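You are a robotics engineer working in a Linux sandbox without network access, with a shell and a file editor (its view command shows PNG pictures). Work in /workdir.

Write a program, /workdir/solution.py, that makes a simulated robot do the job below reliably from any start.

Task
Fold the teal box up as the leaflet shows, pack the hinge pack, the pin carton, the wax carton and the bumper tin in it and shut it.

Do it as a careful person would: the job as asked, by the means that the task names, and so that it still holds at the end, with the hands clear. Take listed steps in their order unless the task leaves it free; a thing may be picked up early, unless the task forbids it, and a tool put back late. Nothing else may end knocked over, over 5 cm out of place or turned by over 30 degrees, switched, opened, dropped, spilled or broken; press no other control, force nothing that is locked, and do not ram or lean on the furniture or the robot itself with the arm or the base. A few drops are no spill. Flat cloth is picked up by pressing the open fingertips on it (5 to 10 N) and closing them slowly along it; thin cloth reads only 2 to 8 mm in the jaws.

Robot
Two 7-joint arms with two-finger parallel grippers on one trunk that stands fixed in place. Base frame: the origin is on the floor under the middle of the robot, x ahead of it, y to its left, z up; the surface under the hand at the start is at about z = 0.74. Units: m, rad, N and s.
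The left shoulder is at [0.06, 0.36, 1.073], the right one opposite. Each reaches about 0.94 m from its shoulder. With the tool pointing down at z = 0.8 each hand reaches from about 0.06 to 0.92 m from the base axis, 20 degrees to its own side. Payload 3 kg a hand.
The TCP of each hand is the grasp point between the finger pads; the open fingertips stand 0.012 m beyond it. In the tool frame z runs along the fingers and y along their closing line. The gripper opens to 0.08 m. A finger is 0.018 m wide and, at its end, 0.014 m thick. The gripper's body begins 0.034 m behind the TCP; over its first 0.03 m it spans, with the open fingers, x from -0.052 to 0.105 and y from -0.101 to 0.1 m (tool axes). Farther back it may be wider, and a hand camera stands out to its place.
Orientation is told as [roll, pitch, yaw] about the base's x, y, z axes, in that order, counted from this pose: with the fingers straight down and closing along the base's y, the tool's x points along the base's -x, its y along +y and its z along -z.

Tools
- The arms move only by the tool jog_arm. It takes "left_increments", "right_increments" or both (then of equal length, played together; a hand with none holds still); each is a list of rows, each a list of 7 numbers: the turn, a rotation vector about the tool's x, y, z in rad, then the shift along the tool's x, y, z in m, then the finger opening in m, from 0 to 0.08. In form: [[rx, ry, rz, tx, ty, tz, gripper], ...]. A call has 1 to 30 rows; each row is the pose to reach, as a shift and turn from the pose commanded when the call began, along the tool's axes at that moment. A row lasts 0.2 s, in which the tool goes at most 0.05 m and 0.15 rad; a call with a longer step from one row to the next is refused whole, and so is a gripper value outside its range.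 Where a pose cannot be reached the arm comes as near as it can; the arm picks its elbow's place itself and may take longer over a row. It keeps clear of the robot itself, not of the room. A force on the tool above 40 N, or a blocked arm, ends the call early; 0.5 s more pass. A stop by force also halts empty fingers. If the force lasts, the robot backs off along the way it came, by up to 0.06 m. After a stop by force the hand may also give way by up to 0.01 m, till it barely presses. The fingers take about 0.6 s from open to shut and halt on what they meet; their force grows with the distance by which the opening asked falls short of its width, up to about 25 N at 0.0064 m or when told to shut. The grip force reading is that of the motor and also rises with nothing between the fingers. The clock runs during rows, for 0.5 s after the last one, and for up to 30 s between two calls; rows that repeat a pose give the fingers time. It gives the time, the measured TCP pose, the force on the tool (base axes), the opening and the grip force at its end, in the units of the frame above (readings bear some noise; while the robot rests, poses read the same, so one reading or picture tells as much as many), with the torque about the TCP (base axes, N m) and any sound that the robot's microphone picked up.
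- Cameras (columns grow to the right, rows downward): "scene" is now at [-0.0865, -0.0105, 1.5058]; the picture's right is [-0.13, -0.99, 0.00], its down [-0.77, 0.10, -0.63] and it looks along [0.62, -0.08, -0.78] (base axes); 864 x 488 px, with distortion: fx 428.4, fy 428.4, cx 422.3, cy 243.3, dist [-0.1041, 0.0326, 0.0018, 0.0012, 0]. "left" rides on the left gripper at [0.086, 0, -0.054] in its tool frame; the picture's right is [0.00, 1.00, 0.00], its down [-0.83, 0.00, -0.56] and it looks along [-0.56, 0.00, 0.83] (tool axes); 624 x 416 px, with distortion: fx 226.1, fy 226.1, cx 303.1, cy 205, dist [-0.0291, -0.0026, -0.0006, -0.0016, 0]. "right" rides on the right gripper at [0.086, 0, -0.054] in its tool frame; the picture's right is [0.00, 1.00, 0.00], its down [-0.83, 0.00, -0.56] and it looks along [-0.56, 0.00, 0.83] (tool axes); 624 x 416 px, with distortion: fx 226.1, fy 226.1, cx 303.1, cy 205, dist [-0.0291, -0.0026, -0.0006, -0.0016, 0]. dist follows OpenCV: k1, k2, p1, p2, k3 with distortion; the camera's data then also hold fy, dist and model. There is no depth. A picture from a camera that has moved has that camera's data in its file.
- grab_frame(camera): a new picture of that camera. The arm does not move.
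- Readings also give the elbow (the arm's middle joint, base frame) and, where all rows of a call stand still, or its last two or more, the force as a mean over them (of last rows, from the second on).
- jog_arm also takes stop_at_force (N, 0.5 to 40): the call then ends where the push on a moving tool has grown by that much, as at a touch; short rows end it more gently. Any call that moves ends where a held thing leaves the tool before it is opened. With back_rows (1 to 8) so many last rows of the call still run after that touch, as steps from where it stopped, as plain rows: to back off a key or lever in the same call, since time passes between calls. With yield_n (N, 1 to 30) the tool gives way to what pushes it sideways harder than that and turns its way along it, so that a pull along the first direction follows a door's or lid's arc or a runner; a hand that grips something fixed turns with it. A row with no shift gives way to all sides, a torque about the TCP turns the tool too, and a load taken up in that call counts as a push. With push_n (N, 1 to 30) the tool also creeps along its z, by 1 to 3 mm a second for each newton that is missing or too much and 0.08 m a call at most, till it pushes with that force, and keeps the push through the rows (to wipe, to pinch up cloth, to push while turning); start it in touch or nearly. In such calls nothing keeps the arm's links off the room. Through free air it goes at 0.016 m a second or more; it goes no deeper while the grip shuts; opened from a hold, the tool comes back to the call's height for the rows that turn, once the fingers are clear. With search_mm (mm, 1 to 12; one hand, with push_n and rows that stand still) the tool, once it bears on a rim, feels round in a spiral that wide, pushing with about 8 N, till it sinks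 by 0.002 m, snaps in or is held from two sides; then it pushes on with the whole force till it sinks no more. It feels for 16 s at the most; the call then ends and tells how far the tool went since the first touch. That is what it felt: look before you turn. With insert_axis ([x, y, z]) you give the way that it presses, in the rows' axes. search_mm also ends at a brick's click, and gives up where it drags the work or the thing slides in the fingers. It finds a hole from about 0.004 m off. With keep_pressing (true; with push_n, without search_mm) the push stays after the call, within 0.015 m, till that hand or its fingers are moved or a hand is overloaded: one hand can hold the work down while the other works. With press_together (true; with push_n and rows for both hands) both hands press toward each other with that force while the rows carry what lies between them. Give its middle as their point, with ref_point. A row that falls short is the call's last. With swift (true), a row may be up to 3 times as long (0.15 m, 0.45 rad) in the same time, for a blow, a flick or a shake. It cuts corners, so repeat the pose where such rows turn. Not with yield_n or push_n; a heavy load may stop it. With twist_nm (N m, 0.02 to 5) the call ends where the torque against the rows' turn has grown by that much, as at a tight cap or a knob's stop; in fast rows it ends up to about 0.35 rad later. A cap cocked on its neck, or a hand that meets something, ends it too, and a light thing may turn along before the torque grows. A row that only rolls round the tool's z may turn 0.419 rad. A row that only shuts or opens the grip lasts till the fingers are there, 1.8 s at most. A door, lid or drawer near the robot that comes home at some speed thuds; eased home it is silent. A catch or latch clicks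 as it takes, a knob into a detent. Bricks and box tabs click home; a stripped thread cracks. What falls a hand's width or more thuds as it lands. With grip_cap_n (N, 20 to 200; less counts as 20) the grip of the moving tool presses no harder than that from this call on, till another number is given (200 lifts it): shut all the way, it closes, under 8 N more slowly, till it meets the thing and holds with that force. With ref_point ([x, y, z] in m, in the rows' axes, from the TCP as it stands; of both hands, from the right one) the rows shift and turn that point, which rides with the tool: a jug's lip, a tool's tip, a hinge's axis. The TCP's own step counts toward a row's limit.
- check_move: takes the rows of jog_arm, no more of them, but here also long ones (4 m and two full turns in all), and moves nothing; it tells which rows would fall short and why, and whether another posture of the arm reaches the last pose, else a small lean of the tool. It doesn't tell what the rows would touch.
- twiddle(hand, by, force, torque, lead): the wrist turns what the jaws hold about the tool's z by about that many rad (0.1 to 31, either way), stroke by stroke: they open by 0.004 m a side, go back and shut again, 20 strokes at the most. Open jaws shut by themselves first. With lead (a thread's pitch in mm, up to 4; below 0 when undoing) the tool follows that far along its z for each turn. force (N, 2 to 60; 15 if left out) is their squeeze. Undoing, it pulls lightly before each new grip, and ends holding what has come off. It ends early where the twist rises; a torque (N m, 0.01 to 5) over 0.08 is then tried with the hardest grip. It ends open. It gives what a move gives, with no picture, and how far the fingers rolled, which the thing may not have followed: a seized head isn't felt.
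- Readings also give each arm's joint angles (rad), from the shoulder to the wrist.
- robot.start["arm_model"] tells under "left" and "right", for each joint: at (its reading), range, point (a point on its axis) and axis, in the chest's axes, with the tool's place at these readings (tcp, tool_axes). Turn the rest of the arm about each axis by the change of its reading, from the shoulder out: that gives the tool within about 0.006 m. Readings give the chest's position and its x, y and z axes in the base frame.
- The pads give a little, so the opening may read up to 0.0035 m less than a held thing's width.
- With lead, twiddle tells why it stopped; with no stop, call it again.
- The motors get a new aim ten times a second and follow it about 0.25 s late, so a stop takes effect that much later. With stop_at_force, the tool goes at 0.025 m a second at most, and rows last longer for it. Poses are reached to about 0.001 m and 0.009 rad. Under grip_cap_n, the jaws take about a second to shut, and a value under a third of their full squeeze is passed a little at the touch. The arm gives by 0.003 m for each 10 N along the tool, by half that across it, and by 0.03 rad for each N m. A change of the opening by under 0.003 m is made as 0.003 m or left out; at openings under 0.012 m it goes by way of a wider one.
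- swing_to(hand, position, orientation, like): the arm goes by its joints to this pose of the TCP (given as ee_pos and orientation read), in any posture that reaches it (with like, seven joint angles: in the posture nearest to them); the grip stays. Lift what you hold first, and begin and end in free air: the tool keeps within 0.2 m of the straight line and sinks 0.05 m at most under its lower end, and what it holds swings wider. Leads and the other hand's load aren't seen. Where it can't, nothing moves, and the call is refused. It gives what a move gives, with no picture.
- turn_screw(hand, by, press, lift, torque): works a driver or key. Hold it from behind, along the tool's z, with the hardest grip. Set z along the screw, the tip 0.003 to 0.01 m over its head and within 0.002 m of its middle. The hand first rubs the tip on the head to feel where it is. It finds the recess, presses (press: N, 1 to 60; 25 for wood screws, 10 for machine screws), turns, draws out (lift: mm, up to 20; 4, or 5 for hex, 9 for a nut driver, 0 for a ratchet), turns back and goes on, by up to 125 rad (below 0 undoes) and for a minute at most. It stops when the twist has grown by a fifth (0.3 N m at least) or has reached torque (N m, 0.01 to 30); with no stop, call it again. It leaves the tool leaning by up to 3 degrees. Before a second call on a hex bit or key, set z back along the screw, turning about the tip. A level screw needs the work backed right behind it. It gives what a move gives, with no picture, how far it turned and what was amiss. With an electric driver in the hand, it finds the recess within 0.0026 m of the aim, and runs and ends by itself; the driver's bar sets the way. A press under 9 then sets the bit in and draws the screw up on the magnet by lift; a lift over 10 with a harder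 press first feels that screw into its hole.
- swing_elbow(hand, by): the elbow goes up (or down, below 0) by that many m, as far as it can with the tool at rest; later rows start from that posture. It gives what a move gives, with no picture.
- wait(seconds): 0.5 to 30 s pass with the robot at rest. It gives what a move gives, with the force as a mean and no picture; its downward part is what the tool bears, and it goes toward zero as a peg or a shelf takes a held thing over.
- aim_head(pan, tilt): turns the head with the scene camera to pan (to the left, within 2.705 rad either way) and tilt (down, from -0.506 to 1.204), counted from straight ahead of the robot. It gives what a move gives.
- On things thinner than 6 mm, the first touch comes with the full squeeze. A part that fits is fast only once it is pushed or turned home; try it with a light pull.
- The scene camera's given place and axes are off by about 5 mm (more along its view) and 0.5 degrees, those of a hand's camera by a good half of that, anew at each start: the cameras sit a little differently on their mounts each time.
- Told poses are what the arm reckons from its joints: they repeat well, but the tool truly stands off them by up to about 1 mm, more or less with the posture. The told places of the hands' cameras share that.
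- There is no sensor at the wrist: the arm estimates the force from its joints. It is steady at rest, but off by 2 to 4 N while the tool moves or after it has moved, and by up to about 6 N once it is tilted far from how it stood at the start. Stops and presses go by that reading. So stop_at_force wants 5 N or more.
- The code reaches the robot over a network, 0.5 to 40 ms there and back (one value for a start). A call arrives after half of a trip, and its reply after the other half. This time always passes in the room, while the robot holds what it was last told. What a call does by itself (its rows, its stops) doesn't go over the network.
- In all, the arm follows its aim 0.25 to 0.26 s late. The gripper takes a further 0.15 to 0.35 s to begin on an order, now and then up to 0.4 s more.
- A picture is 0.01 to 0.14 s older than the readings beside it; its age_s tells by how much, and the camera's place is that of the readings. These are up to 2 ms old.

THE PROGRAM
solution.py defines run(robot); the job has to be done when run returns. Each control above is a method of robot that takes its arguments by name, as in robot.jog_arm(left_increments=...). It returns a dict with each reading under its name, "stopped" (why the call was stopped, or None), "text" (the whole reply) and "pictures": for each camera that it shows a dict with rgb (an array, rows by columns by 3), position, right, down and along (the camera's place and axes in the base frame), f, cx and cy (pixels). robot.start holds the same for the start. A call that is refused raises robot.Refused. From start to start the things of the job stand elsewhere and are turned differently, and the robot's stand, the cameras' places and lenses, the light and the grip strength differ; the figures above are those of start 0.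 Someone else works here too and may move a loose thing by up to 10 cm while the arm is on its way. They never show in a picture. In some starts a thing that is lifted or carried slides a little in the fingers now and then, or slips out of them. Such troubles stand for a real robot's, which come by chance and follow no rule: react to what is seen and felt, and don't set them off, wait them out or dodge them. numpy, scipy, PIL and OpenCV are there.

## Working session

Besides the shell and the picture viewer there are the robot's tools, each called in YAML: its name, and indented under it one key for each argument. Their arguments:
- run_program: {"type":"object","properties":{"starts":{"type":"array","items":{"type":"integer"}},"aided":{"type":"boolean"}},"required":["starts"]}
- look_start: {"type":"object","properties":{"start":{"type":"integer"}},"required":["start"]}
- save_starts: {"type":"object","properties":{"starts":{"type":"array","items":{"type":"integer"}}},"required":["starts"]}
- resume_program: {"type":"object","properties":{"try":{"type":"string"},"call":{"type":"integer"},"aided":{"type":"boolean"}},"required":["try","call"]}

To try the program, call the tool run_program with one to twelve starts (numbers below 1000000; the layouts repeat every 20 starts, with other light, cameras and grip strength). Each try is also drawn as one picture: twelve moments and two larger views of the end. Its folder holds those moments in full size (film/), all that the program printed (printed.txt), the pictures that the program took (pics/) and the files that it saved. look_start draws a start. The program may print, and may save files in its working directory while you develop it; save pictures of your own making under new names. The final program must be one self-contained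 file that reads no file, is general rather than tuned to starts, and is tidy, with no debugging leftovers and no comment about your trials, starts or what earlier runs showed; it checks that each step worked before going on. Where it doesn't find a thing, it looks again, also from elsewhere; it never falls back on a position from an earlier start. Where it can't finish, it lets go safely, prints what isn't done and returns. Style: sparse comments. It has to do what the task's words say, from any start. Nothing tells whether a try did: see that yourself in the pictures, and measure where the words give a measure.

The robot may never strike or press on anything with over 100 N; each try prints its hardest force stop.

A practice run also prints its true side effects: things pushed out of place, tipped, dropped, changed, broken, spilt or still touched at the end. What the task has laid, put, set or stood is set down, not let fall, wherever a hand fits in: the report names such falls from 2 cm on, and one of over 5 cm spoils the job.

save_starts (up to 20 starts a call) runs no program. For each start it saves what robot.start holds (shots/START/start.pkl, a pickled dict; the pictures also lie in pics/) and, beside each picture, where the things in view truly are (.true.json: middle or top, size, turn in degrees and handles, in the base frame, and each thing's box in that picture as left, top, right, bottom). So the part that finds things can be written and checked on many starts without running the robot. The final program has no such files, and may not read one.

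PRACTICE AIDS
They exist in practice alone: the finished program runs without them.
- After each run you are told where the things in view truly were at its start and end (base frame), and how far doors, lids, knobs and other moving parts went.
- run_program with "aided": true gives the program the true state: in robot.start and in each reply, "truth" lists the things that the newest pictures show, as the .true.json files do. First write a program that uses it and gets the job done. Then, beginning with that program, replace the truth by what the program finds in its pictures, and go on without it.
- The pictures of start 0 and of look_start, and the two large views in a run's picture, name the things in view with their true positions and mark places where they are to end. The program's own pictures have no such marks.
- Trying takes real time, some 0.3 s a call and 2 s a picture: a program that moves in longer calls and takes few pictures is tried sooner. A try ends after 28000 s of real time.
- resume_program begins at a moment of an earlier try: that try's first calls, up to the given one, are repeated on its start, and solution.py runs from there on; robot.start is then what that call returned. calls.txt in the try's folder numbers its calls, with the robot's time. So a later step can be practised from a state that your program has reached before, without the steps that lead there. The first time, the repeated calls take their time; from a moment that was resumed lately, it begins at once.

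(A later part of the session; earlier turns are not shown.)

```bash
                self.swing(hand, PARK[hand], 0, 0.08)
                self.parked.add(hand)

    def hover(self, hand, pose, yaw):
        """From anywhere high up to a pose, by way of an upright one above it."""
        outward = pose[0][:2] - SHOULDER[hand]
        above = SHOULDER[hand] + outward * min(1, 0.68 / length(outward))
        self.rise(hand, 1.06)
        self.swing(hand, vec(*above, 1.07), yaw)
        self.move({hand: [pose]})
E
cat > dev/p/d_job.py <<'E'


# ---------------------------------------------------------------- the job

def both(name, angle, *more):
    return {(name, s, *more): angle for s in (-1, 1)}


def polar(angle):
    return vec(0, cos(angle), sin(angle))


TRAY = both('side', 89) | both('ear', 89.5, -1) | {'front': 89.5, 'top': 84, 'inner': 95.5}
OPEN = TRAY | both('ear', 86, 1) | both('wing', 88) | {'flap': 51, 'back': 36, 'lid': 9}
SHUT = TRAY | both('ear', 89, 1) | both('wing', 90) | {'flap': 88, 'back': 88.5, 'lid': 91.5}
LID_PLAY = {'back': 12, 'lid': 6, 'flap': 8}
CARD, DOUBLE_WALL = 0.003, 0.0094
GRIP_U, GRIP_Z = 0.03, 0.008


class Job:
    def __init__(self, robot):
        self.robot = robot
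        self.arms = Arms(robot)
        self.fixes = {camera: np.zeros(6) for camera in MOUNT_PLAY}
        self.box = self.bench = self.held = None
        self.places = {}
        self.packed = set()
        self.calibrated = False

    def steps(self):
        return [('find the blank', self.survey, 4), ('fold the sides up', self.fold_sides, 5),
                ('fold the ears in', self.fold_ears, 4), ('roll the front wall in', self.roll_front, 4),
                ('fold the wings, the flap and the back wall', self.fold_lid, 4),
                ('pack the things', self.pack, 12), ('shut the lid', self.shut, 4)]

    def at(self, point, lean, grip=None, side=0.0):
        return pose_at(self.box, point, lean, grip, side)

    def left(self, *poses, **options):
        return self.arms.move({'left': poses}, **options)

    def right(self, *poses, **options):
        return self.arms.move({'right': poses}, **options)

    def let_go(self):
        """Open both hands, draw them back along the fingers and park them."""
        self.arms.laden, self.held = False, None
        for hand in HANDS:
            if hand not in self.arms.parked:
                position, axes = self.arms.aim[hand]
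                for path, hold in ((fingers(self.arms.width(hand) + 0.014), 3),
                                   ([(position - 0.07 * axes[:, 2], None, None)], 0)):
                    with suppress(Retry):
                        self.arms.move({hand: path}, step=0.02, hold=hold)
        for hand in HANDS:
            with suppress(Retry, self.robot.Refused):
                self.arms.park(hand)

    # ---- looking

    def look(self, camera):
        return View(camera, self.robot.grab_frame(camera=camera)['pictures'][camera], self.fixes[camera])

    def locate(self, cameras=('scene',), fold=None, loose=None, views=None):
        """Measure the box on the table anew; the first camera must be the scene camera."""
        guess = self.box.folded(fold or {})
        views = views or [self.look(camera) for camera in cameras]
        box = fit_box(views, guess, loose)
        if box.found < 0.5:
            rough = search_box(views[0], guess.fold)
            box = max(box, fit_box(views, rough or guess, loose), key=lambda b: b.found)
        if box.found < 0.33:
            raise Retry('the box is not seen as it should be')
        moved = length(box.origin - self.box.origin)
        self.box = box
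        return moved

    def spot_things(self, view):
        for thing in THINGS:
            if thing not in self.packed:
                place, score = thing.find(view, lambda p: self.bench.holds(p) if self.bench else 0.2 < p[0] < 0.95)
                known = self.places.get(thing)
                if score > 0.65 or score > 0.25 and (known is None or length(place[:2] - known[:2]) > 0.04):
                    self.places[thing] = place

    def search_things(self):
        self.arms.park(*HANDS)
        self.spot_things(self.look('scene'))
        for hand, across, yaw in (('right', 0.2, 0), ('left', 0.45, 0), ('right', 0.1, 90), ('left', 0.4, -150)):
            if all(thing in self.places for thing in THINGS):
                return
            self.arms.swing(hand, vec(0.58, self.bench.right + across, 1.07), yaw)
            self.spot_things(self.look(hand))
            self.arms.park(hand)
        lost = [thing.name for thing in THINGS if thing not in self.places]
        if lost:
            raise Retry('not found: ' + ', '.join(lost))

    def survey(self):
        self.arms.park(*HANDS)
        for pan in (-0.2, -0.55, 0.15):
            self.arms.note(self.robot.aim_head(pan=pan, tilt=0.9))
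            view = self.look('scene')
            rough = search_box(view, {})
            self.box = rough and fit_box([view], rough)
            if self.box and self.box.found > 0.55:
                break
        else:
            raise Retry('the blank is not seen')
        earlier = [View(camera, self.robot.start['pictures'][camera]) for camera in HANDS]
        self.box = fit_box([view] + earlier, self.box, fixes=self.fixes)
        self.spot_things(view)
        self.bench = Bench(view, self.box, self.places)
        self.places = {thing: place for thing, place in self.places.items() if self.bench.holds(place)}

    def calibrate(self):
        """Learn how the cameras sit by viewing the flat blank with each hand at two yaws."""
        views = [self.look('scene')]
        for hand, shots in (('left', ((0, (-0.0, 0.12)), (-90, (0, 0.16)))), ('right', ((90, (0, -0.03)), (0, (0.0, 0.02))))):
            for k, (yaw, spot) in enumerate(shots):
                pose = self.at((*spot, 0.2), rz(yaw))
                self.arms.move({hand: [pose]}) if k else self.arms.hover(hand, pose, yaw)
                views.append(self.look(hand))
            self.arms.park(hand)
        fixes = dict(self.fixes)
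        box = fit_box(views, self.box, fixes=fixes)
        if min(fit_box([view], box, shift=1e-5, reaches=(3,)).found for view in views) < 0.6:
            raise Retry('the views of the blank disagree')
        self.box, self.fixes, self.calibrated = box, fixes, True

    # ---- carrying things

    def obstacles(self, box, but=None):
        heights = np.maximum(self.bench.heights, box_heights(box))
        for thing, place in self.places.items():
            if thing is not but:
                heights = np.maximum(heights, paint(blank_map(), thing.corners(place), thing.size[2] + CARD))
        return widen(heights, 1), widen(heights, 3)

    def grasps(self, thing, place, obstacles, hands=HANDS):
        """Ways to hold the thing at this place as (cost, hand, yaw, opening), best first; clear ones cost under 3."""
        ways = []
        for hand in (hand for hand in hands if reaches(hand, place)):
            for yaw in range(0, 360, 15) if thing.round else (place[2], place[2] + 180):
                yaw = wrist_yaw(hand, place, yaw)
                for spare in () if yaw is None else (0.022, 0.011):
                    opening = thing.size[1] + spare
                    tight, wide = (room(h, hand_points(opening), place, GRIP_Z, yaw) for h in obstacles)
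                    cost = (0 if wide > 0 else 1.5 if tight > 0 else 3 - 100 * tight) + 0.7 * (spare < 0.02)
                    cost += 0.3 * (hand == 'left') + abs(yaw - (90 if hand == 'right' else -90)) / 1000
                    ways.append((cost, hand, yaw, opening))
        return sorted(ways)

    def packing_grasps(self, thing, place, tray):
        hands = [hand for hand in HANDS if reaches(hand, tray.world((*thing.slot, 0)))]
        return self.grasps(thing, place, self.obstacles(tray, thing), hands)

    def take(self, thing, hand, yaw, opening):
        place = self.places[thing]
        for height in (0.2, 0.07):
            pose = upright(place, height, yaw, opening)
            self.arms.hover(hand, pose, yaw) if height > 0.1 else self.arms.move({hand: [pose]})
            seen, score = thing.find(self.look(hand), lambda p: length(p[:2] - place[:2]) < 0.16)
            if score < 0.5:
                del self.places[thing]
                raise Retry(f'the {thing.name} is not where it was')
            turned = 0 if thing.round else wrap(2 * (seen[2] - yaw)) / 2
            moved = length(seen[:2] - place[:2])
            self.places[thing] = place = seen
            if moved > 0.02 or abs(turned) > 20:
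                raise Retry(f'the {thing.name} lies otherwise than planned for')
            yaw += turned
        self.arms.move({hand: [upright(place, 0.07, yaw), upright(place, 0.032, yaw)]}, step=0.02)
        if not self.arms.move({hand: [upright(place, GRIP_Z, yaw)]}, step=0.005, stop_at_force=8):
            raise Retry(f'a finger met something beside the {thing.name}')
        self.arms.clamp(hand, thing.size[1] - 0.001, 0.004, cap=20)
        self.arms.laden = True
        return yaw

    def carry(self, thing, hand, yaw, goal, goal_yaw):
        """Take the held thing to above the goal, as low as the things on the way allow."""
        start = self.places.pop(thing)[:2]
        heights = self.obstacles(self.box)[1]
        load = thing.shape * (1, 1, 0) - GRIP_Z * UP
        points = np.vstack([hand_points(thing.size[1]), load, load / 2])
        beside = vec(min(start[0], self.box.origin[0] + 0.23), goal[1])
        for height, via in product((0.045, 0.075, 0.1, 0.15, 0.22), ((start + goal[:2]) / 2, beside)):
            route = [(start + t * (via - start), yaw + t * (goal_yaw - yaw)) for t in np.linspace(0, 1, 12)]
            route += [(via + t * (goal[:2] - via), goal_yaw) for t in np.linspace(0, 1, 8)[1:]]
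            if reaches(hand, via) and all(room(heights, points, p, height, a) > 0.01 for p, a in route):
                break
        else:
            route = [(start + t * (goal[:2] - start), yaw + t * (goal_yaw - yaw)) for t in np.linspace(0, 1, 12)]
        self.arms.move({hand: [upright(start, 0.025, yaw)]}, step=0.01)
        self.arms.move({hand: [upright(p, height, a) for p, a in route]}, step=0.03)
        self.arms.check_grip(hand, thing.size[1] - 0.001, 0.004)
        return height

    def put(self, thing, hand, goal, yaw, height, floor):
        self.arms.move({hand: [upright(goal, height, yaw), upright(goal, GRIP_Z + 0.03, yaw)]}, step=0.02)
        self.arms.move({hand: [upright(goal, GRIP_Z + floor, yaw)]}, step=0.004, stop_at_force=6)
        self.arms.laden = False
        self.arms.move({hand: fingers(thing.size[1] + 0.006)}, hold=3)
        self.arms.move({hand: [upright(goal, 0.06, yaw)]}, step=0.02)
        self.arms.move({hand: [upright(goal, 0.2, yaw, 0.08)]})
        self.places[thing] = vec(*goal[:2], yaw)

    def put_aside(self, thing, busy, tray):
        """Move a thing to the nearest free spot from which it can be packed later."""
        place = self.places[thing]
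        now, later = self.obstacles(self.box, thing), self.obstacles(tray, thing)
        packers = [hand for hand in HANDS if reaches(hand, tray.world((*thing.slot, 0)))]
        taken = ~self.bench.free | busy
        for other, there in self.places.items():
            if other is not thing:
                taken |= grow(paint(blank_map(), other.corners(there), 1), 8)
        spots = GRID[::4, ::4][~grow(taken, thing.size[0] / 2 / CELL + 1)[::4, ::4]]
        spots = spots[np.argsort(np.linalg.norm(spots - place[:2], axis=1))]
        ways = self.grasps(thing, place, now)
        for limit, (_, hand, yaw, opening) in product((1, 3), ways[:1] + [w for w in ways if w[1] != ways[0][1]][:1]):
            for spot, spot_yaw in product(spots, (0,) if thing.round else (90, 0)):
                goal = vec(*spot, spot_yaw)
                if not reaches(hand, goal) or not any(reaches(h, goal) for h in packers):
                    continue
                lay = [way for way in self.grasps(thing, goal, now, [hand]) if way[0] < limit]
                if lay and any(way[0] < limit for way in self.grasps(thing, goal, later, packers)):
                    yaw = self.take(thing, hand, yaw, opening)
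                    goal_yaw = min((way[2] for way in lay), key=lambda a: abs(a - yaw))
                    self.put(thing, hand, goal, goal_yaw, self.carry(thing, hand, yaw, goal, goal_yaw), 0)
                    return
        raise Retry(f'there is no place to put the {thing.name} aside')

    def clear_space(self):
        """Move the things off the blank, out of its way and out of the hands' working room."""
        for _ in range(10):
            self.search_things()
            goal, busy = self.bench.fold_place, blank_map()
            paint(busy, [goal.world((u, v, 0)) for u in (-0.16, 0.16) for v in (-0.2, 0.5)], 1)
            for t in np.linspace(0, 1.2, 13):
                origin = self.box.origin + t * (goal.origin - self.box.origin)
                for outline in Box(origin, rz(self.box.yaw * (1 - t)), self.box.fold).outlines():
                    paint(busy, outline, 1)
            busy = grow(busy, 3)
            in_way = [thing for thing, place in self.places.items()
                      if busy[paint(blank_map(), thing.corners(place), 1) > 0].any()]
            if not in_way:
                return
            thing = min(in_way, key=lambda t: self.grasps(t, self.places[t], self.obstacles(self.box, t))[:1] or [(99,)])
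            try:
                self.put_aside(thing, grow(busy, 2), self.bench.tray_place.folded(OPEN))
            except Retry as trouble:
                print('Clearing the table:', trouble)
                self.let_go()
            self.arms.park(*HANDS)
            self.locate()
        raise Retry('things are still in the way')

    # ---- folding

    def slide_blank(self):
        """Draw the blank with the fingertips till it lies square, its front strip over the table's edge."""
        goal = self.bench.fold_place
        for _ in range(10):
            self.arms.park(*HANDS)
            self.locate(loose=both('side', 10) if any(self.box.fold.values()) else None)
            self.clear_space()
            box = self.box
            shift, spin = goal.origin - box.origin, wrap(goal.yaw - box.yaw)
            if abs(shift[0]) < 0.025 and -0.008 < shift[1] < 0.015 and abs(spin) < 5:
                return
            share = min(1.2, 50 / max(abs(spin), 1))
            path = [Box(box.origin + t * shift, rz(box.yaw + t * spin)) for t in np.linspace(0, share, 7)]
            firm = [v for v in np.arange(-0.06, 0.23, 0.02)
                    if all(self.bench.holds(b.world((u, v, 0)), 0.015) for b in path for u in (-0.05, 0.05))]
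            if not firm:
                raise GiveUp('the blank lies too far over the edge to be drawn')
            ends = sorted((firm[-1], firm[0]), key=lambda v: -box.world((0, v, 0))[1])
            spots = dict(zip(HANDS, ends)) if abs(spin) > 4 and firm[-1] - firm[0] > 0.19 else {'left': ends[0]}
            square = rz(np.clip(box.yaw, -45, 45) - box.yaw)

            def poses(boxes, z):
                return {hand: [pose_at(b, (0, v, z), square @ ACROSS[hand], 0.08) for b in boxes] for hand, v in spots.items()}

            for hand, (pose,) in poses([box], 0.2).items():
                self.arms.hover(hand, pose, -90 if hand == 'left' else 90)
            self.arms.move(poses([box], 0.012))
            self.arms.move(poses([box], HALF), step=0.003)
            self.arms.move(poses(path, HALF), step=0.008)
            self.arms.move(poses(path[-1:], 0.03), step=0.015)
            self.box = path[5].folded(box.fold)
        raise Retry('the blank does not follow the fingers')

    def hold_at(self, box, lift=0.0):
        """Pose of the right hand that puts the card it holds at box."""
        tip, lean = self.held
        return pose_at(box, tip + lift * UP, lean)

    def check_hold(self, box, point, loose):
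        """See whether the card has slid in the right hand, and allow for it."""
        seen = fit_box([self.look('scene'), self.look('left')], box, loose, aloft=True)
        if seen.found < 0.25:
            raise Retry('the card is not seen in the hand')
        slid = (box.local(seen.world(point)) - point) * (1, 1, 0)
        turned = box.axes.T @ seen.axes
        back = rz(-np.arctan2(turned[1, 0] - turned[0, 1], turned[0, 0] + turned[1, 1]) / D)
        tip, lean = self.held
        if length(slid) > 0.003:
            self.held = (point + back @ (tip - point - slid), back @ lean)

    def fold_aloft(self, name, v, anchor, tilts, top, sag, bite, first, hold):
        """The right hand holds the card in the air and tilts it, the left hand folds one panel to top degrees."""
        panel, place = PANELS[name], self.bench.tray_place
        outward = np.cross(UP, panel.axis)
        hinge = panel.hinge + (0, v, 0)
        grip = ACROSS['left'] if outward[0] else STRAIGHT
        start = self.box.fold[name] + first

        def tilted(tilt):
            axes = place.axes @ turn(panel.axis, tilt)
            return Box(place.world(anchor) - axes @ (hinge - sag * UP), axes, self.box.fold)

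        def pinch(angle, opening=None, depth=bite):
            point = anchor + depth * turn(panel.axis, angle) @ outward
            return pose_at(place, point, turn(panel.axis, angle - 90) @ grip, opening)

        tilt = max(tilts[1], tilts[0] - self.box.fold[name])
        self.right(self.hold_at(tilted(0)), self.hold_at(tilted(tilt)), step=0.03)
        self.left(pinch(tilt + start, 0.08, 0.09))
        self.check_hold(Box(tilted(tilt).world(-(sag + HALF) * UP), tilted(tilt).axes, self.box.fold), hinge,
                        {'front': 8, 'top': 4, 'inner': 8, 'back': 4, 'lid': 4} if self.box.fold['front'] < 45
                        else {'back': 4, 'lid': 4})
        self.arms.move({'left': [pinch(tilt + start)], 'right': [self.hold_at(tilted(tilt))]}, step=0.02)
        self.arms.clamp('left', CARD, 0.0017)
        both_ways = np.linspace((tilt, start), (tilts[1], top), 13)[1:]
        self.arms.move({'left': [pinch(a + b) for a, b in both_ways],
                        'right': [self.hold_at(tilted(a)) for a, _ in both_ways]})
        self.arms.wait(hold)
        rest = tilts[1] + 0.59 * top
        self.left(*[pinch(a) for a in np.linspace(tilts[1] + top, rest, 6)], pinch(rest, 0.06), hold=3)
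        self.left(pinch(rest, depth=0.09))
        self.box.fold[name] = 0.56 * top

    def fold_sides(self):
        self.slide_blank()
        if not self.calibrated:
            self.calibrate()
        tip, away = vec(0, -0.15, HALF), vec(0, -0.08, 0)
        self.arms.hover('right', self.at(tip + away + 0.2 * UP, rx(45), 0.05), 0)
        self.right(self.at(tip + away + 0.1 * UP, LEVEL), self.at(tip + away, LEVEL))
        if self.locate(('scene', 'right')) > 0.01:
            raise Retry('the blank has moved')
        self.right(self.at(tip + away, LEVEL), self.at(tip, LEVEL), step=0.02)
        self.arms.clamp('right', CARD, 0.0017)
        self.held = (tip, rx(11) @ LEVEL)
        self.right(self.hold_at(self.box, 0.03), self.hold_at(self.box, 0.2), step=0.02)
        self.arms.hover('left', pose_at(self.bench.tray_place, (0, 0.2, 0.36), ACROSS['left']), -90)
        for s, u in ((-1, -0.05), (1, 0.02)):
            if self.box.fold['side', s] < 50:
                self.fold_aloft(('side', s), 0.04, vec(u, 0.08, 0.25), (55, 10), 120, 0.0065, 0.02, 5, 8)
            self.arms.check_grip('right', CARD, 0.0017)
        self.left(pose_at(self.bench.tray_place, (0, 0.3, 0.36), ACROSS['left']))
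        self.box = self.bench.fold_place.folded(self.box.fold)
        tip, lean = self.held
        self.right(self.hold_at(self.box, 0.15), self.hold_at(self.box, 0.03),
                   self.at(tip, lean @ rx(-11)), step=0.02)
        self.right(*fingers(0.05), hold=3)
        self.held = None
        self.right(self.at(tip + away, LEVEL), self.at(tip + away + 0.15 * UP, LEVEL),
                   self.at((0, -0.15, 0.28), rx(30)))
        self.arms.park('left')
        self.overlook(both('side', 12))
        if min(self.box.fold['side', s] for s in (-1, 1)) < 45:
            raise Retry('a side has not stayed up')

    def overlook(self, loose, fold=None, v=-0.02):
        """Measure the box with the scene camera and from above."""
        self.arms.hover('right', self.at((0, v, 0.2), ACROSS['right'], 0.08), 90)
        self.locate(('scene', 'right'), fold, loose)

    def press(self, v):
        self.arms.hover('left', self.at((0, v, 0.2), ACROSS['left'], 0.08), -90) if 'left' in self.arms.parked else None
        self.left(self.at((0, v, 0.08), ACROSS['left'], 0.08), self.at((0, v, 0.012), ACROSS['left']))
        self.left(self.at((0, v, -0.002), ACROSS['left']), step=0.003)

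    def unpress(self):
        position = self.arms.aim['left'][0]
        self.left((position + 0.012 * UP, None, None), step=0.004)
        self.left((position + 0.08 * UP, None, None))

    def crease_side(self, s, top):
        radius = 0.034

        def finger(out, z):
            return self.at((s * (SIDE_U + out + FINGER), 0.03, z), ACROSS['right'], 0)

        def behind(a):
            return finger(radius * cos(a) + HALF * sin(a), HALF + radius * sin(a) - HALF * cos(a))

        out = WALL * cos(self.box.fold['side', s]) + 0.012
        self.right(finger(out, 0.1), finger(out, 0.024))
        self.right(finger(0.005, radius - 0.002), *map(behind, (95, 110, 125)), step=0.015)
        self.right(behind(135), behind(top), step=0.005)
        self.arms.wait(8)
        self.right(*map(behind, (125, 110, 95)), finger(out, radius), finger(out, 0.1), step=0.015)
        self.box.fold['side', s] = 80

    def fold_ear(self, s, e, top, radius, z):
        start = self.box.fold['ear', s, e]
        yaw = 90 if s * e < 0 or top < 140 else -90

        def pinch(a, height=z, opening=None, out=0.0):
            point = vec(s * (SIDE_U + out - radius * sin(a)), e * (EAR_V + radius * cos(a)), height)
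            return self.at(point, rz(yaw + s * e * a), opening)

        out = z * cos(self.box.fold['side', s])
        self.right((None, None, 0.04), self.at((s * 0.05, e * 0.06, 0.1), rz(0 if yaw < 0 else 90)),
                   pinch(start, 0.085, out=out), pinch(start, out=out))
        self.right(pinch(start))
        self.arms.clamp('right', CARD, 0.0017)
        self.right(*map(pinch, np.linspace(start, top, 21)), hold=1)
        self.arms.wait(8)
        rest = 0.77 * top - 20
        self.right(*map(pinch, np.linspace(top, rest, 8)), pinch(rest, opening=0.02), hold=2)
        self.right(pinch(rest, 0.085), self.at((s * 0.05, e * 0.06, 0.1), rz(90)))
        self.box.fold['ear', s, e] = rest - 4

    def fold_ears(self):
        """Crease the sides till they stay nearly upright, then turn the four ears in."""
        loose = both('side', 8) | both('ear', 10, -1) | both('ear', 10, 1)
        if 'right' in self.arms.parked:
            self.overlook(loose)
        for attempt in range(4):
            sides = [s for s in (-1, 1) if self.box.fold['side', s] < 76]
            front, back = ([s for s in (-1, 1) if self.box.fold['ear', s, e] < least] for e, least in ((-1, 73), (1, 82)))
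            if not sides + front + back:
                return
            if attempt == 3:
                raise Retry('the sides or ears spring back too far')
            if sides + front:
                self.press(0.19)
                for s in sides:
                    self.crease_side(s, 143 + 4 * attempt)
                for s in front:
                    self.fold_ear(s, -1, 135 + 4 * attempt, 0.04, 0.024)
                self.unpress()
            if back:
                self.press(0.318)
                for s in back:
                    self.fold_ear(s, 1, 150 + 3 * attempt, 0.046, 0.032)
                self.unpress()
            self.arms.park('left')
            self.overlook(loose)

    def roll_front(self):
        """Push the front wall up, roll its strip over the ears and press the tabs into the base."""
        if 'right' in self.arms.parked:
            self.overlook({'front': 20, 'top': 20, 'inner': 20})
        gap = 0.04

        def under(wall, roll, lean):
            point = vec(GRIP_U, -BASE_V, HALF) + WALL * polar(180 - wall) + 0.036 * polar(180 - wall - roll)
            return self.at(point + HALF * polar(270 - wall - roll), rx(lean), gap, gap / 2 + FINGER)

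        def over(v, z, lean):
            return self.at((GRIP_U, v, z), rx(lean), gap, gap / 2)

        position, axes, _ = under(-8, 0, 90)
        away = self.box.axes @ (0, -0.06, 0)
        self.arms.hover('right', (position + away + 0.25 * UP, rx(-45) @ axes, gap), 0)
        self.right((position + away + 0.15 * UP, axes, gap))
        lean = rx(-20) @ ACROSS['left']
        self.arms.hover('left', self.at((0.05, 0.12, 0.2), ACROSS['left'], 0.04), -90)
        self.left(self.at((0.1, 0.07, 0.09), lean), self.at((0.1, 0.05, 0.018), lean), self.at((SIDE_U, 0.05, 0.018), lean))
        self.arms.clamp('left', CARD, 0.0017)
        self.left(self.at((SIDE_U, 0.05, 0.014), lean), step=0.002)

        self.right((position + away, axes, gap), (position, axes, gap))
        self.right(*[under(a, 0, np.interp(a, (20, 90), (90, 45))) for a in np.linspace(0, 90, 13)], step=0.015)
        self.right(*[under(90, b, 45 - b / 4) for b in (25, 45, 60)], step=0.005, hold=1)
        # Small strokes let the strip slide down the finger instead of sticking to it.
        for v, z in ((-0.06, 0.06), (-0.057, 0.056), (-0.056, 0.052), (-0.056, 0.048), (-0.056, 0.044)):
            self.right(over(v - 0.008, z + 0.003, 30), over(v, z + 0.002, 30),
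                       over(v - 0.008, z + 0.001, 30), over(v, z, 30), step=0.004)
        self.right(over(-0.056, 0.042, 30), step=0.004)
        self.left(*fingers(0.04), hold=2)
        self.left(self.at((SIDE_U, 0.07, 0.095), lean), self.at((0.05, 0.3, 0.25), ACROSS['left']))
        self.right(over(-0.054, 0.038, 20), over(-0.052, 0.033, 10), over(-0.051, 0.028, 0), step=0.004, hold=1)
        self.right(*[over(-0.0485, z, 0) for z in (0.022, 0.016, 0.012)], step=0.003, hold=1)
        for opening in (0.032, 0.026, 0.02, 0.014):
            self.right(self.at((GRIP_U, -0.0885 + opening / 2, 0.012), STRAIGHT, opening), step=0.003, hold=2)
        self.right(self.at((GRIP_U, -0.083, 0.012), STRAIGHT, 0), hold=3)
        self.arms.check_grip('right', DOUBLE_WALL, 0.002)
        self.arms.clicks = 0
        for z in (0.002, 0.0, -0.002):
            self.right(*fingers(0.0125), hold=3)
            self.right(self.at((GRIP_U, -0.083, z), STRAIGHT), step=0.002, hold=1)
            self.arms.clamp('right', DOUBLE_WALL, 0.002)
            if self.arms.clicks >= 2:
                break
        self.right(*fingers(0.0125), hold=3)
        self.right(self.at((GRIP_U, -0.083, 0.008), STRAIGHT, 0.03), hold=2)
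        self.right(self.at((GRIP_U, -0.083, 0.1), STRAIGHT))
        self.arms.park('left')
        self.overlook({'front': 10}, TRAY)
        if self.box.fold['front'] < 84 or self.box.found < 0.5:
            raise Retry('the front wall has not latched')
        self.box = self.box.folded(TRAY)

    def crease_wing(self, s, end):
        """One fingertip pins the lid, the other draws the wing over as the jaws close."""
        def jaws(opening, z=-0.001, lean=None):
            tilt = ry(-s * (lean or np.interp(opening, (0.05, 0.08), (24, 15))))
            point = vec(s * (WING_U - 0.0615), 0.22, z) + tilt @ (s * (FINGER + opening / 2), 0, 0)
            return self.at(point, tilt @ ACROSS['left'], opening)

        self.left(jaws(0.08, 0.09), jaws(0.08, 0.012))
        self.left(jaws(0.08), step=0.003)
        self.left(*map(jaws, np.linspace(0.076, end, 15)), hold=2)
        self.arms.wait(8)
        self.left(*[jaws(opening, lean=24) for opening in np.linspace(end, 0.064, 12)], hold=1)
        self.left(jaws(0.064, 0.012, 24), jaws(0.064, 0.09, 24))

    def fold_lid(self):
        """Holding the front wall: fold the wings and the flap, then tip the tray to raise the back wall."""
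        if 'right' in self.arms.parked:
            self.overlook(both('wing', 20) | LID_PLAY)
        tip = vec(GRIP_U, -0.083, 0.006)
        self.right(self.at(tip + 0.2 * UP, STRAIGHT, 0.03), self.at(tip + 0.06 * UP, STRAIGHT))
        self.right(self.at(tip + 0.01 * UP, STRAIGHT), step=0.015)
        self.right(self.at(tip - 0.002 * UP, STRAIGHT), step=0.003)
        self.arms.clamp('right', DOUBLE_WALL, 0.002)
        self.held = (tip, STRAIGHT)
        self.arms.hover('left', pose_at(self.bench.tray_place, (0, 0.3, 0.36), ACROSS['left'], 0.08), -90)
        self.right(self.hold_at(self.box, 0.03), self.hold_at(self.box, 0.2), step=0.02)
        for name, v, anchor, tilts, top, sag, hold in ((('wing', -1), 0.23, (-0.05, 0.23, 0.25), (40, 0), 120, 0.008, 2),
                                                       (('wing', 1), 0.23, (0.02, 0.23, 0.25), (55, 10), 120, 0.008, 2),
                                                       ('flap', 0, (0, 0.24, 0.33), (40, 0), 96, 0.012, 0.5)):
            if self.box.fold[name] < 42:
                self.fold_aloft(name, v, vec(*anchor), tilts, top, sag, 0.022, 0, hold)
            self.arms.check_grip('right', DOUBLE_WALL, 0.002)
        self.box = self.bench.tray_place.folded(self.box.fold)
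        self.left(self.at((0, 0.33, 0.42), STRAIGHT))
        self.right(self.hold_at(self.box, 0.15), self.hold_at(self.box, 0.02), step=0.02)
        self.right(self.hold_at(self.box), step=0.004)

        end = {-1: 0.02, 1: 0.02}
        for attempt in range(5):
            self.left(self.at((0, 0.24, 0.14), ACROSS['left'], 0.08))
            self.locate(('scene', 'left'), loose=both('wing', 10) | {'flap': 10})
            wide = [s for s in (-1, 1) if self.box.fold['wing', s] < 87]
            if not wide or attempt == 4:
                break
            for s in wide:
                self.crease_wing(s, end[s])
                self.box.fold['wing', s] = 88
                end[s] -= 0.003
        self.arms.park('left')

        def tipped(angle):
            pivot = vec(0, BASE_V, HALF)
            origin = self.box.world(pivot - rx(-angle) @ pivot + min(0.001, angle / 1e4) * UP)
            return self.hold_at(Box(origin, self.box.axes @ rx(-angle)))

        self.right(*map(tipped, np.linspace(0, 93, 20)))
        self.arms.wait(8)
        self.right(*map(tipped, np.linspace(93, 0, 20)))
        self.right(*fingers(0.03), hold=3)
        self.right(self.hold_at(self.box, 0.1))
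        self.held = None
        self.overlook(LID_PLAY | both('wing', 3), {'back': 36, 'lid': 9})
        if self.box.fold['back'] + self.box.fold['lid'] < 34 or min(self.box.fold['wing', s] for s in (-1, 1)) < 84:
            raise Retry('the lid or a wing has not stayed up')

    # ---- packing and shutting

    def in_tray(self, thing, place):
        corners = self.box.local(thing.corners(place))
        return abs(corners[:, 0]).max() < 0.09 and -0.075 < corners[:, 1].min() and corners[:, 1].max() < 0.084

    def check_tray(self, view):
        self.packed = set()
        for thing in THINGS:
            place, score = thing.find(view, lambda p: abs(self.box.local(p)[:2]).max() < 0.1, TABLE + CARD)
            if score > 0.5:
                self.places[thing] = place
                if self.in_tray(thing, place):
                    self.packed.add(thing)
            elif thing in self.places and self.in_tray(thing, self.places[thing]):
                del self.places[thing]

    def pack(self):
        for _ in range(10):
            if len(self.packed) == len(THINGS):
                return
            self.search_things()
            self.locate(loose=LID_PLAY)
            todo = [thing for thing in THINGS if thing not in self.packed]
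            ways = {thing: self.packing_grasps(thing, self.places[thing], self.box) or [(99,)] for thing in todo}
            thing = min(todo, key=lambda t: ways[t][0])
            if ways[thing][0][0] > 3:
                self.put_aside(thing, grow(box_heights(self.box) > 0, 15), self.box)
                continue
            _, hand, yaw, opening = ways[thing][0]
            yaw = self.take(thing, hand, yaw, opening)
            slot = vec(*thing.slot, 0)
            goal_yaw = self.box.yaw + (90 if hand == 'right' else -90)
            height = self.carry(thing, hand, yaw, self.box.world(slot), goal_yaw)
            views = [self.look('scene'), self.look(hand)]
            here = self.arms.pose(hand)[0]
            held, score = thing.find(views[1], lambda p: length(p[:2] - here[:2]) < 0.06, TABLE + height - GRIP_Z)
            slid = 0 if score < 0.6 else np.clip((held[:2] - here[:2]) @ self.box.axes[:2, 1], -0.015, 0.015)
            with suppress(Retry):
                self.locate(loose=LID_PLAY, views=views)
            goal_yaw = self.box.yaw + (90 if hand == 'right' else -90)
            self.put(thing, hand, self.box.world(slot - (0, slid * (abs(slid) > 0.004), 0)), goal_yaw, height, CARD)
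            self.check_tray(self.look(hand))
        raise Retry('the things are not all in the box')

    def shut(self):
        """The left hand brings the lid over while the right one tucks the flap in behind the front wall."""
        self.arms.park('left')
        self.overlook(LID_PLAY)
        start, back = self.box.fold['back'] + self.box.fold['lid'], self.box.fold['back']
        self.arms.park('right')

        def on_lid(angle, along):
            return vec(0, BASE_V, HALF) + WALL * polar(min(90, back + 0.87 * (angle - start))) + along * polar(angle)

        def push(angle, gap=0.0):
            marks = (120, 130, 140, 150, 156)
            along, lean = (np.interp(angle, marks, m) for m in ((0.15, 0.135, 0.115, 0.095, 0.078), (50, 42, 33, 24, 20)))
            return self.at(on_lid(angle, along) + (HALF + gap) * polar(angle - 90), rx(-lean), 0.08, -0.04 - FINGER)

        def saddle(angle, lean=None, gap=0.004):
            # One finger lies on the lid, the other stands behind the back wall.
            lean = lean or 36 - 0.85 * (angle - 156)
            v = BASE_V + HALF + gap - 0.08 * cos(lean)
            z = WALL + HALF + (HALF + (BASE_V - v) * sin(180 - angle)) / cos(180 - angle)
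            return self.at((0, v, z), rx(-lean), 0.08, -0.04)

        def tuck(angle, bend, along, gap=0.0):
            point = on_lid(angle, LID) + along * polar(angle + bend) + (HALF + gap) * polar(angle + bend - 90)
            return self.at(point, rx(35), 0.03, 0.015 + FINGER)

        first = min(start, 150)
        position, axes, _ = push(first, 0.025)
        self.arms.hover('left', (position + 0.14 * UP, axes, 0.08), 0)
        self.left((position, axes, None), push(first))
        self.left(*map(push, np.linspace(first, max(first, 120), 20)), step=0.015)
        self.left(*[push(a) for a in (130, 140, 150, 156) if a > first], step=0.008)
        self.left(saddle(156, 28, 0.008), saddle(156), step=0.008)

        flap = min(self.box.fold['flap'], 80)
        position, axes, opening = tuck(156, flap, 0.028, 0.03)
        self.arms.hover('right', (position + self.box.axes @ (0, -0.08, 0.05), axes, opening), 0)
        self.right((position, axes, None), tuck(156, flap, 0.028), step=0.02)
        self.right(*[tuck(156, bend, 0.028) for bend in np.linspace(flap, 104, 5)], step=0.004, hold=1)
        for angle, along in ((160, 0.027), (164, 0.024), (167, 0.019), (170, 0.013)):
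            self.arms.move({'left': [saddle(angle)], 'right': [tuck(angle, 102, along)]}, step=0.004)
        position = self.arms.aim['right'][0]
        self.right((position + self.box.axes @ (0, -0.01, 0.002), None, None), step=0.003)
        self.right((position + self.box.axes @ (0, -0.1, 0.06), None, None))
        self.left(*map(saddle, (174, 178, 181)), step=0.003)
        self.arms.wait(8)
        position = self.arms.aim['left'][0]
        self.left((position + self.box.axes @ (0, 0.005, 0.01), None, None), step=0.003)
        self.left((position + self.box.axes @ (0, 0.05, 0.1), None, None))
        self.arms.park('left')
        self.overlook({'lid': 15, 'back': 2}, SHUT, v=-0.08)
        self.arms.park('right')
        if self.box.fold['back'] + self.box.fold['lid'] < 176:
            raise Retry('the lid has not stayed shut')

    def perform(self, steps):
        for index, (name, step, attempts) in enumerate(steps):
            for _ in range(attempts):
                try:
                    step()
                    break
                except (Retry, GiveUp, self.robot.Refused) as trouble:
                    print(f'Trouble in the step "{name}": {trouble}')
                    self.let_go()
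                    if isinstance(trouble, GiveUp):
                        attempts = 0
                        break
            else:
                attempts = 0
            if not attempts:
                print('Not done:', '; '.join(name for name, _, _ in steps[index:]))
                return
        print('The box is folded, packed and shut.')


def run(robot):
    job = Job(robot)
    job.perform(job.steps())
E
sed -i 's/^import cv2$/from contextlib import suppress\nfrom itertools import product\n\nimport cv2/' dev/p/a_geom.py; python -c "exec(open('dev/t.py').read())"
```

```text
     10 STOPPED stopped in row N (right hand): the force on the tool passed its limit at N
      6 STOPPED stopped in row N (right hand): the held thing left the tool; the commanded pose is now the measured one
      3 STOPPED stopped in row N (right hand): the held thing left the tool; the commanded
      3 STOPPED stopped in row N (right hand): the force on the tool changed by as much as 
      2 STOPPED stopped in row N (right hand): the held thing left the tool; the commanded 
      1 STOPPED stopped in row N (right hand): the force on the tool passed its limit at N N (the readings are from after the stop); the commanded pose is now the measured one
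      1 STOPPED stopped in row N (right hand): the arm was blocked (forearm on the other ar
      1 STOPPED stopped in row N (left hand): the force on the tool passed its limit at N
SHORT left [0.0001 0.0446 0.069 ] 0.1661139063452782 ['left hand out of reach, approached as far as the arm can: row 1 (row 1: the arm would meet the other arm; short by 0.004 m and 0.0 rad)']
SHORT left [0.0008 0.0051 0.0045] 0.04573429616373614 ['left hand out of reach, approached as far as the arm can: row 3 (row 3: the arm would meet the other arm; short by 0.007 m and 0.035 rad)']
SHORT left [0.0004 0.0061 0.009 ] 0.0659280355774384 ['left hand out of reach, approached as far as the arm can: row 2 (row 2: the arm is stretched; short by 0.004 m and 0.017 rad)']
```

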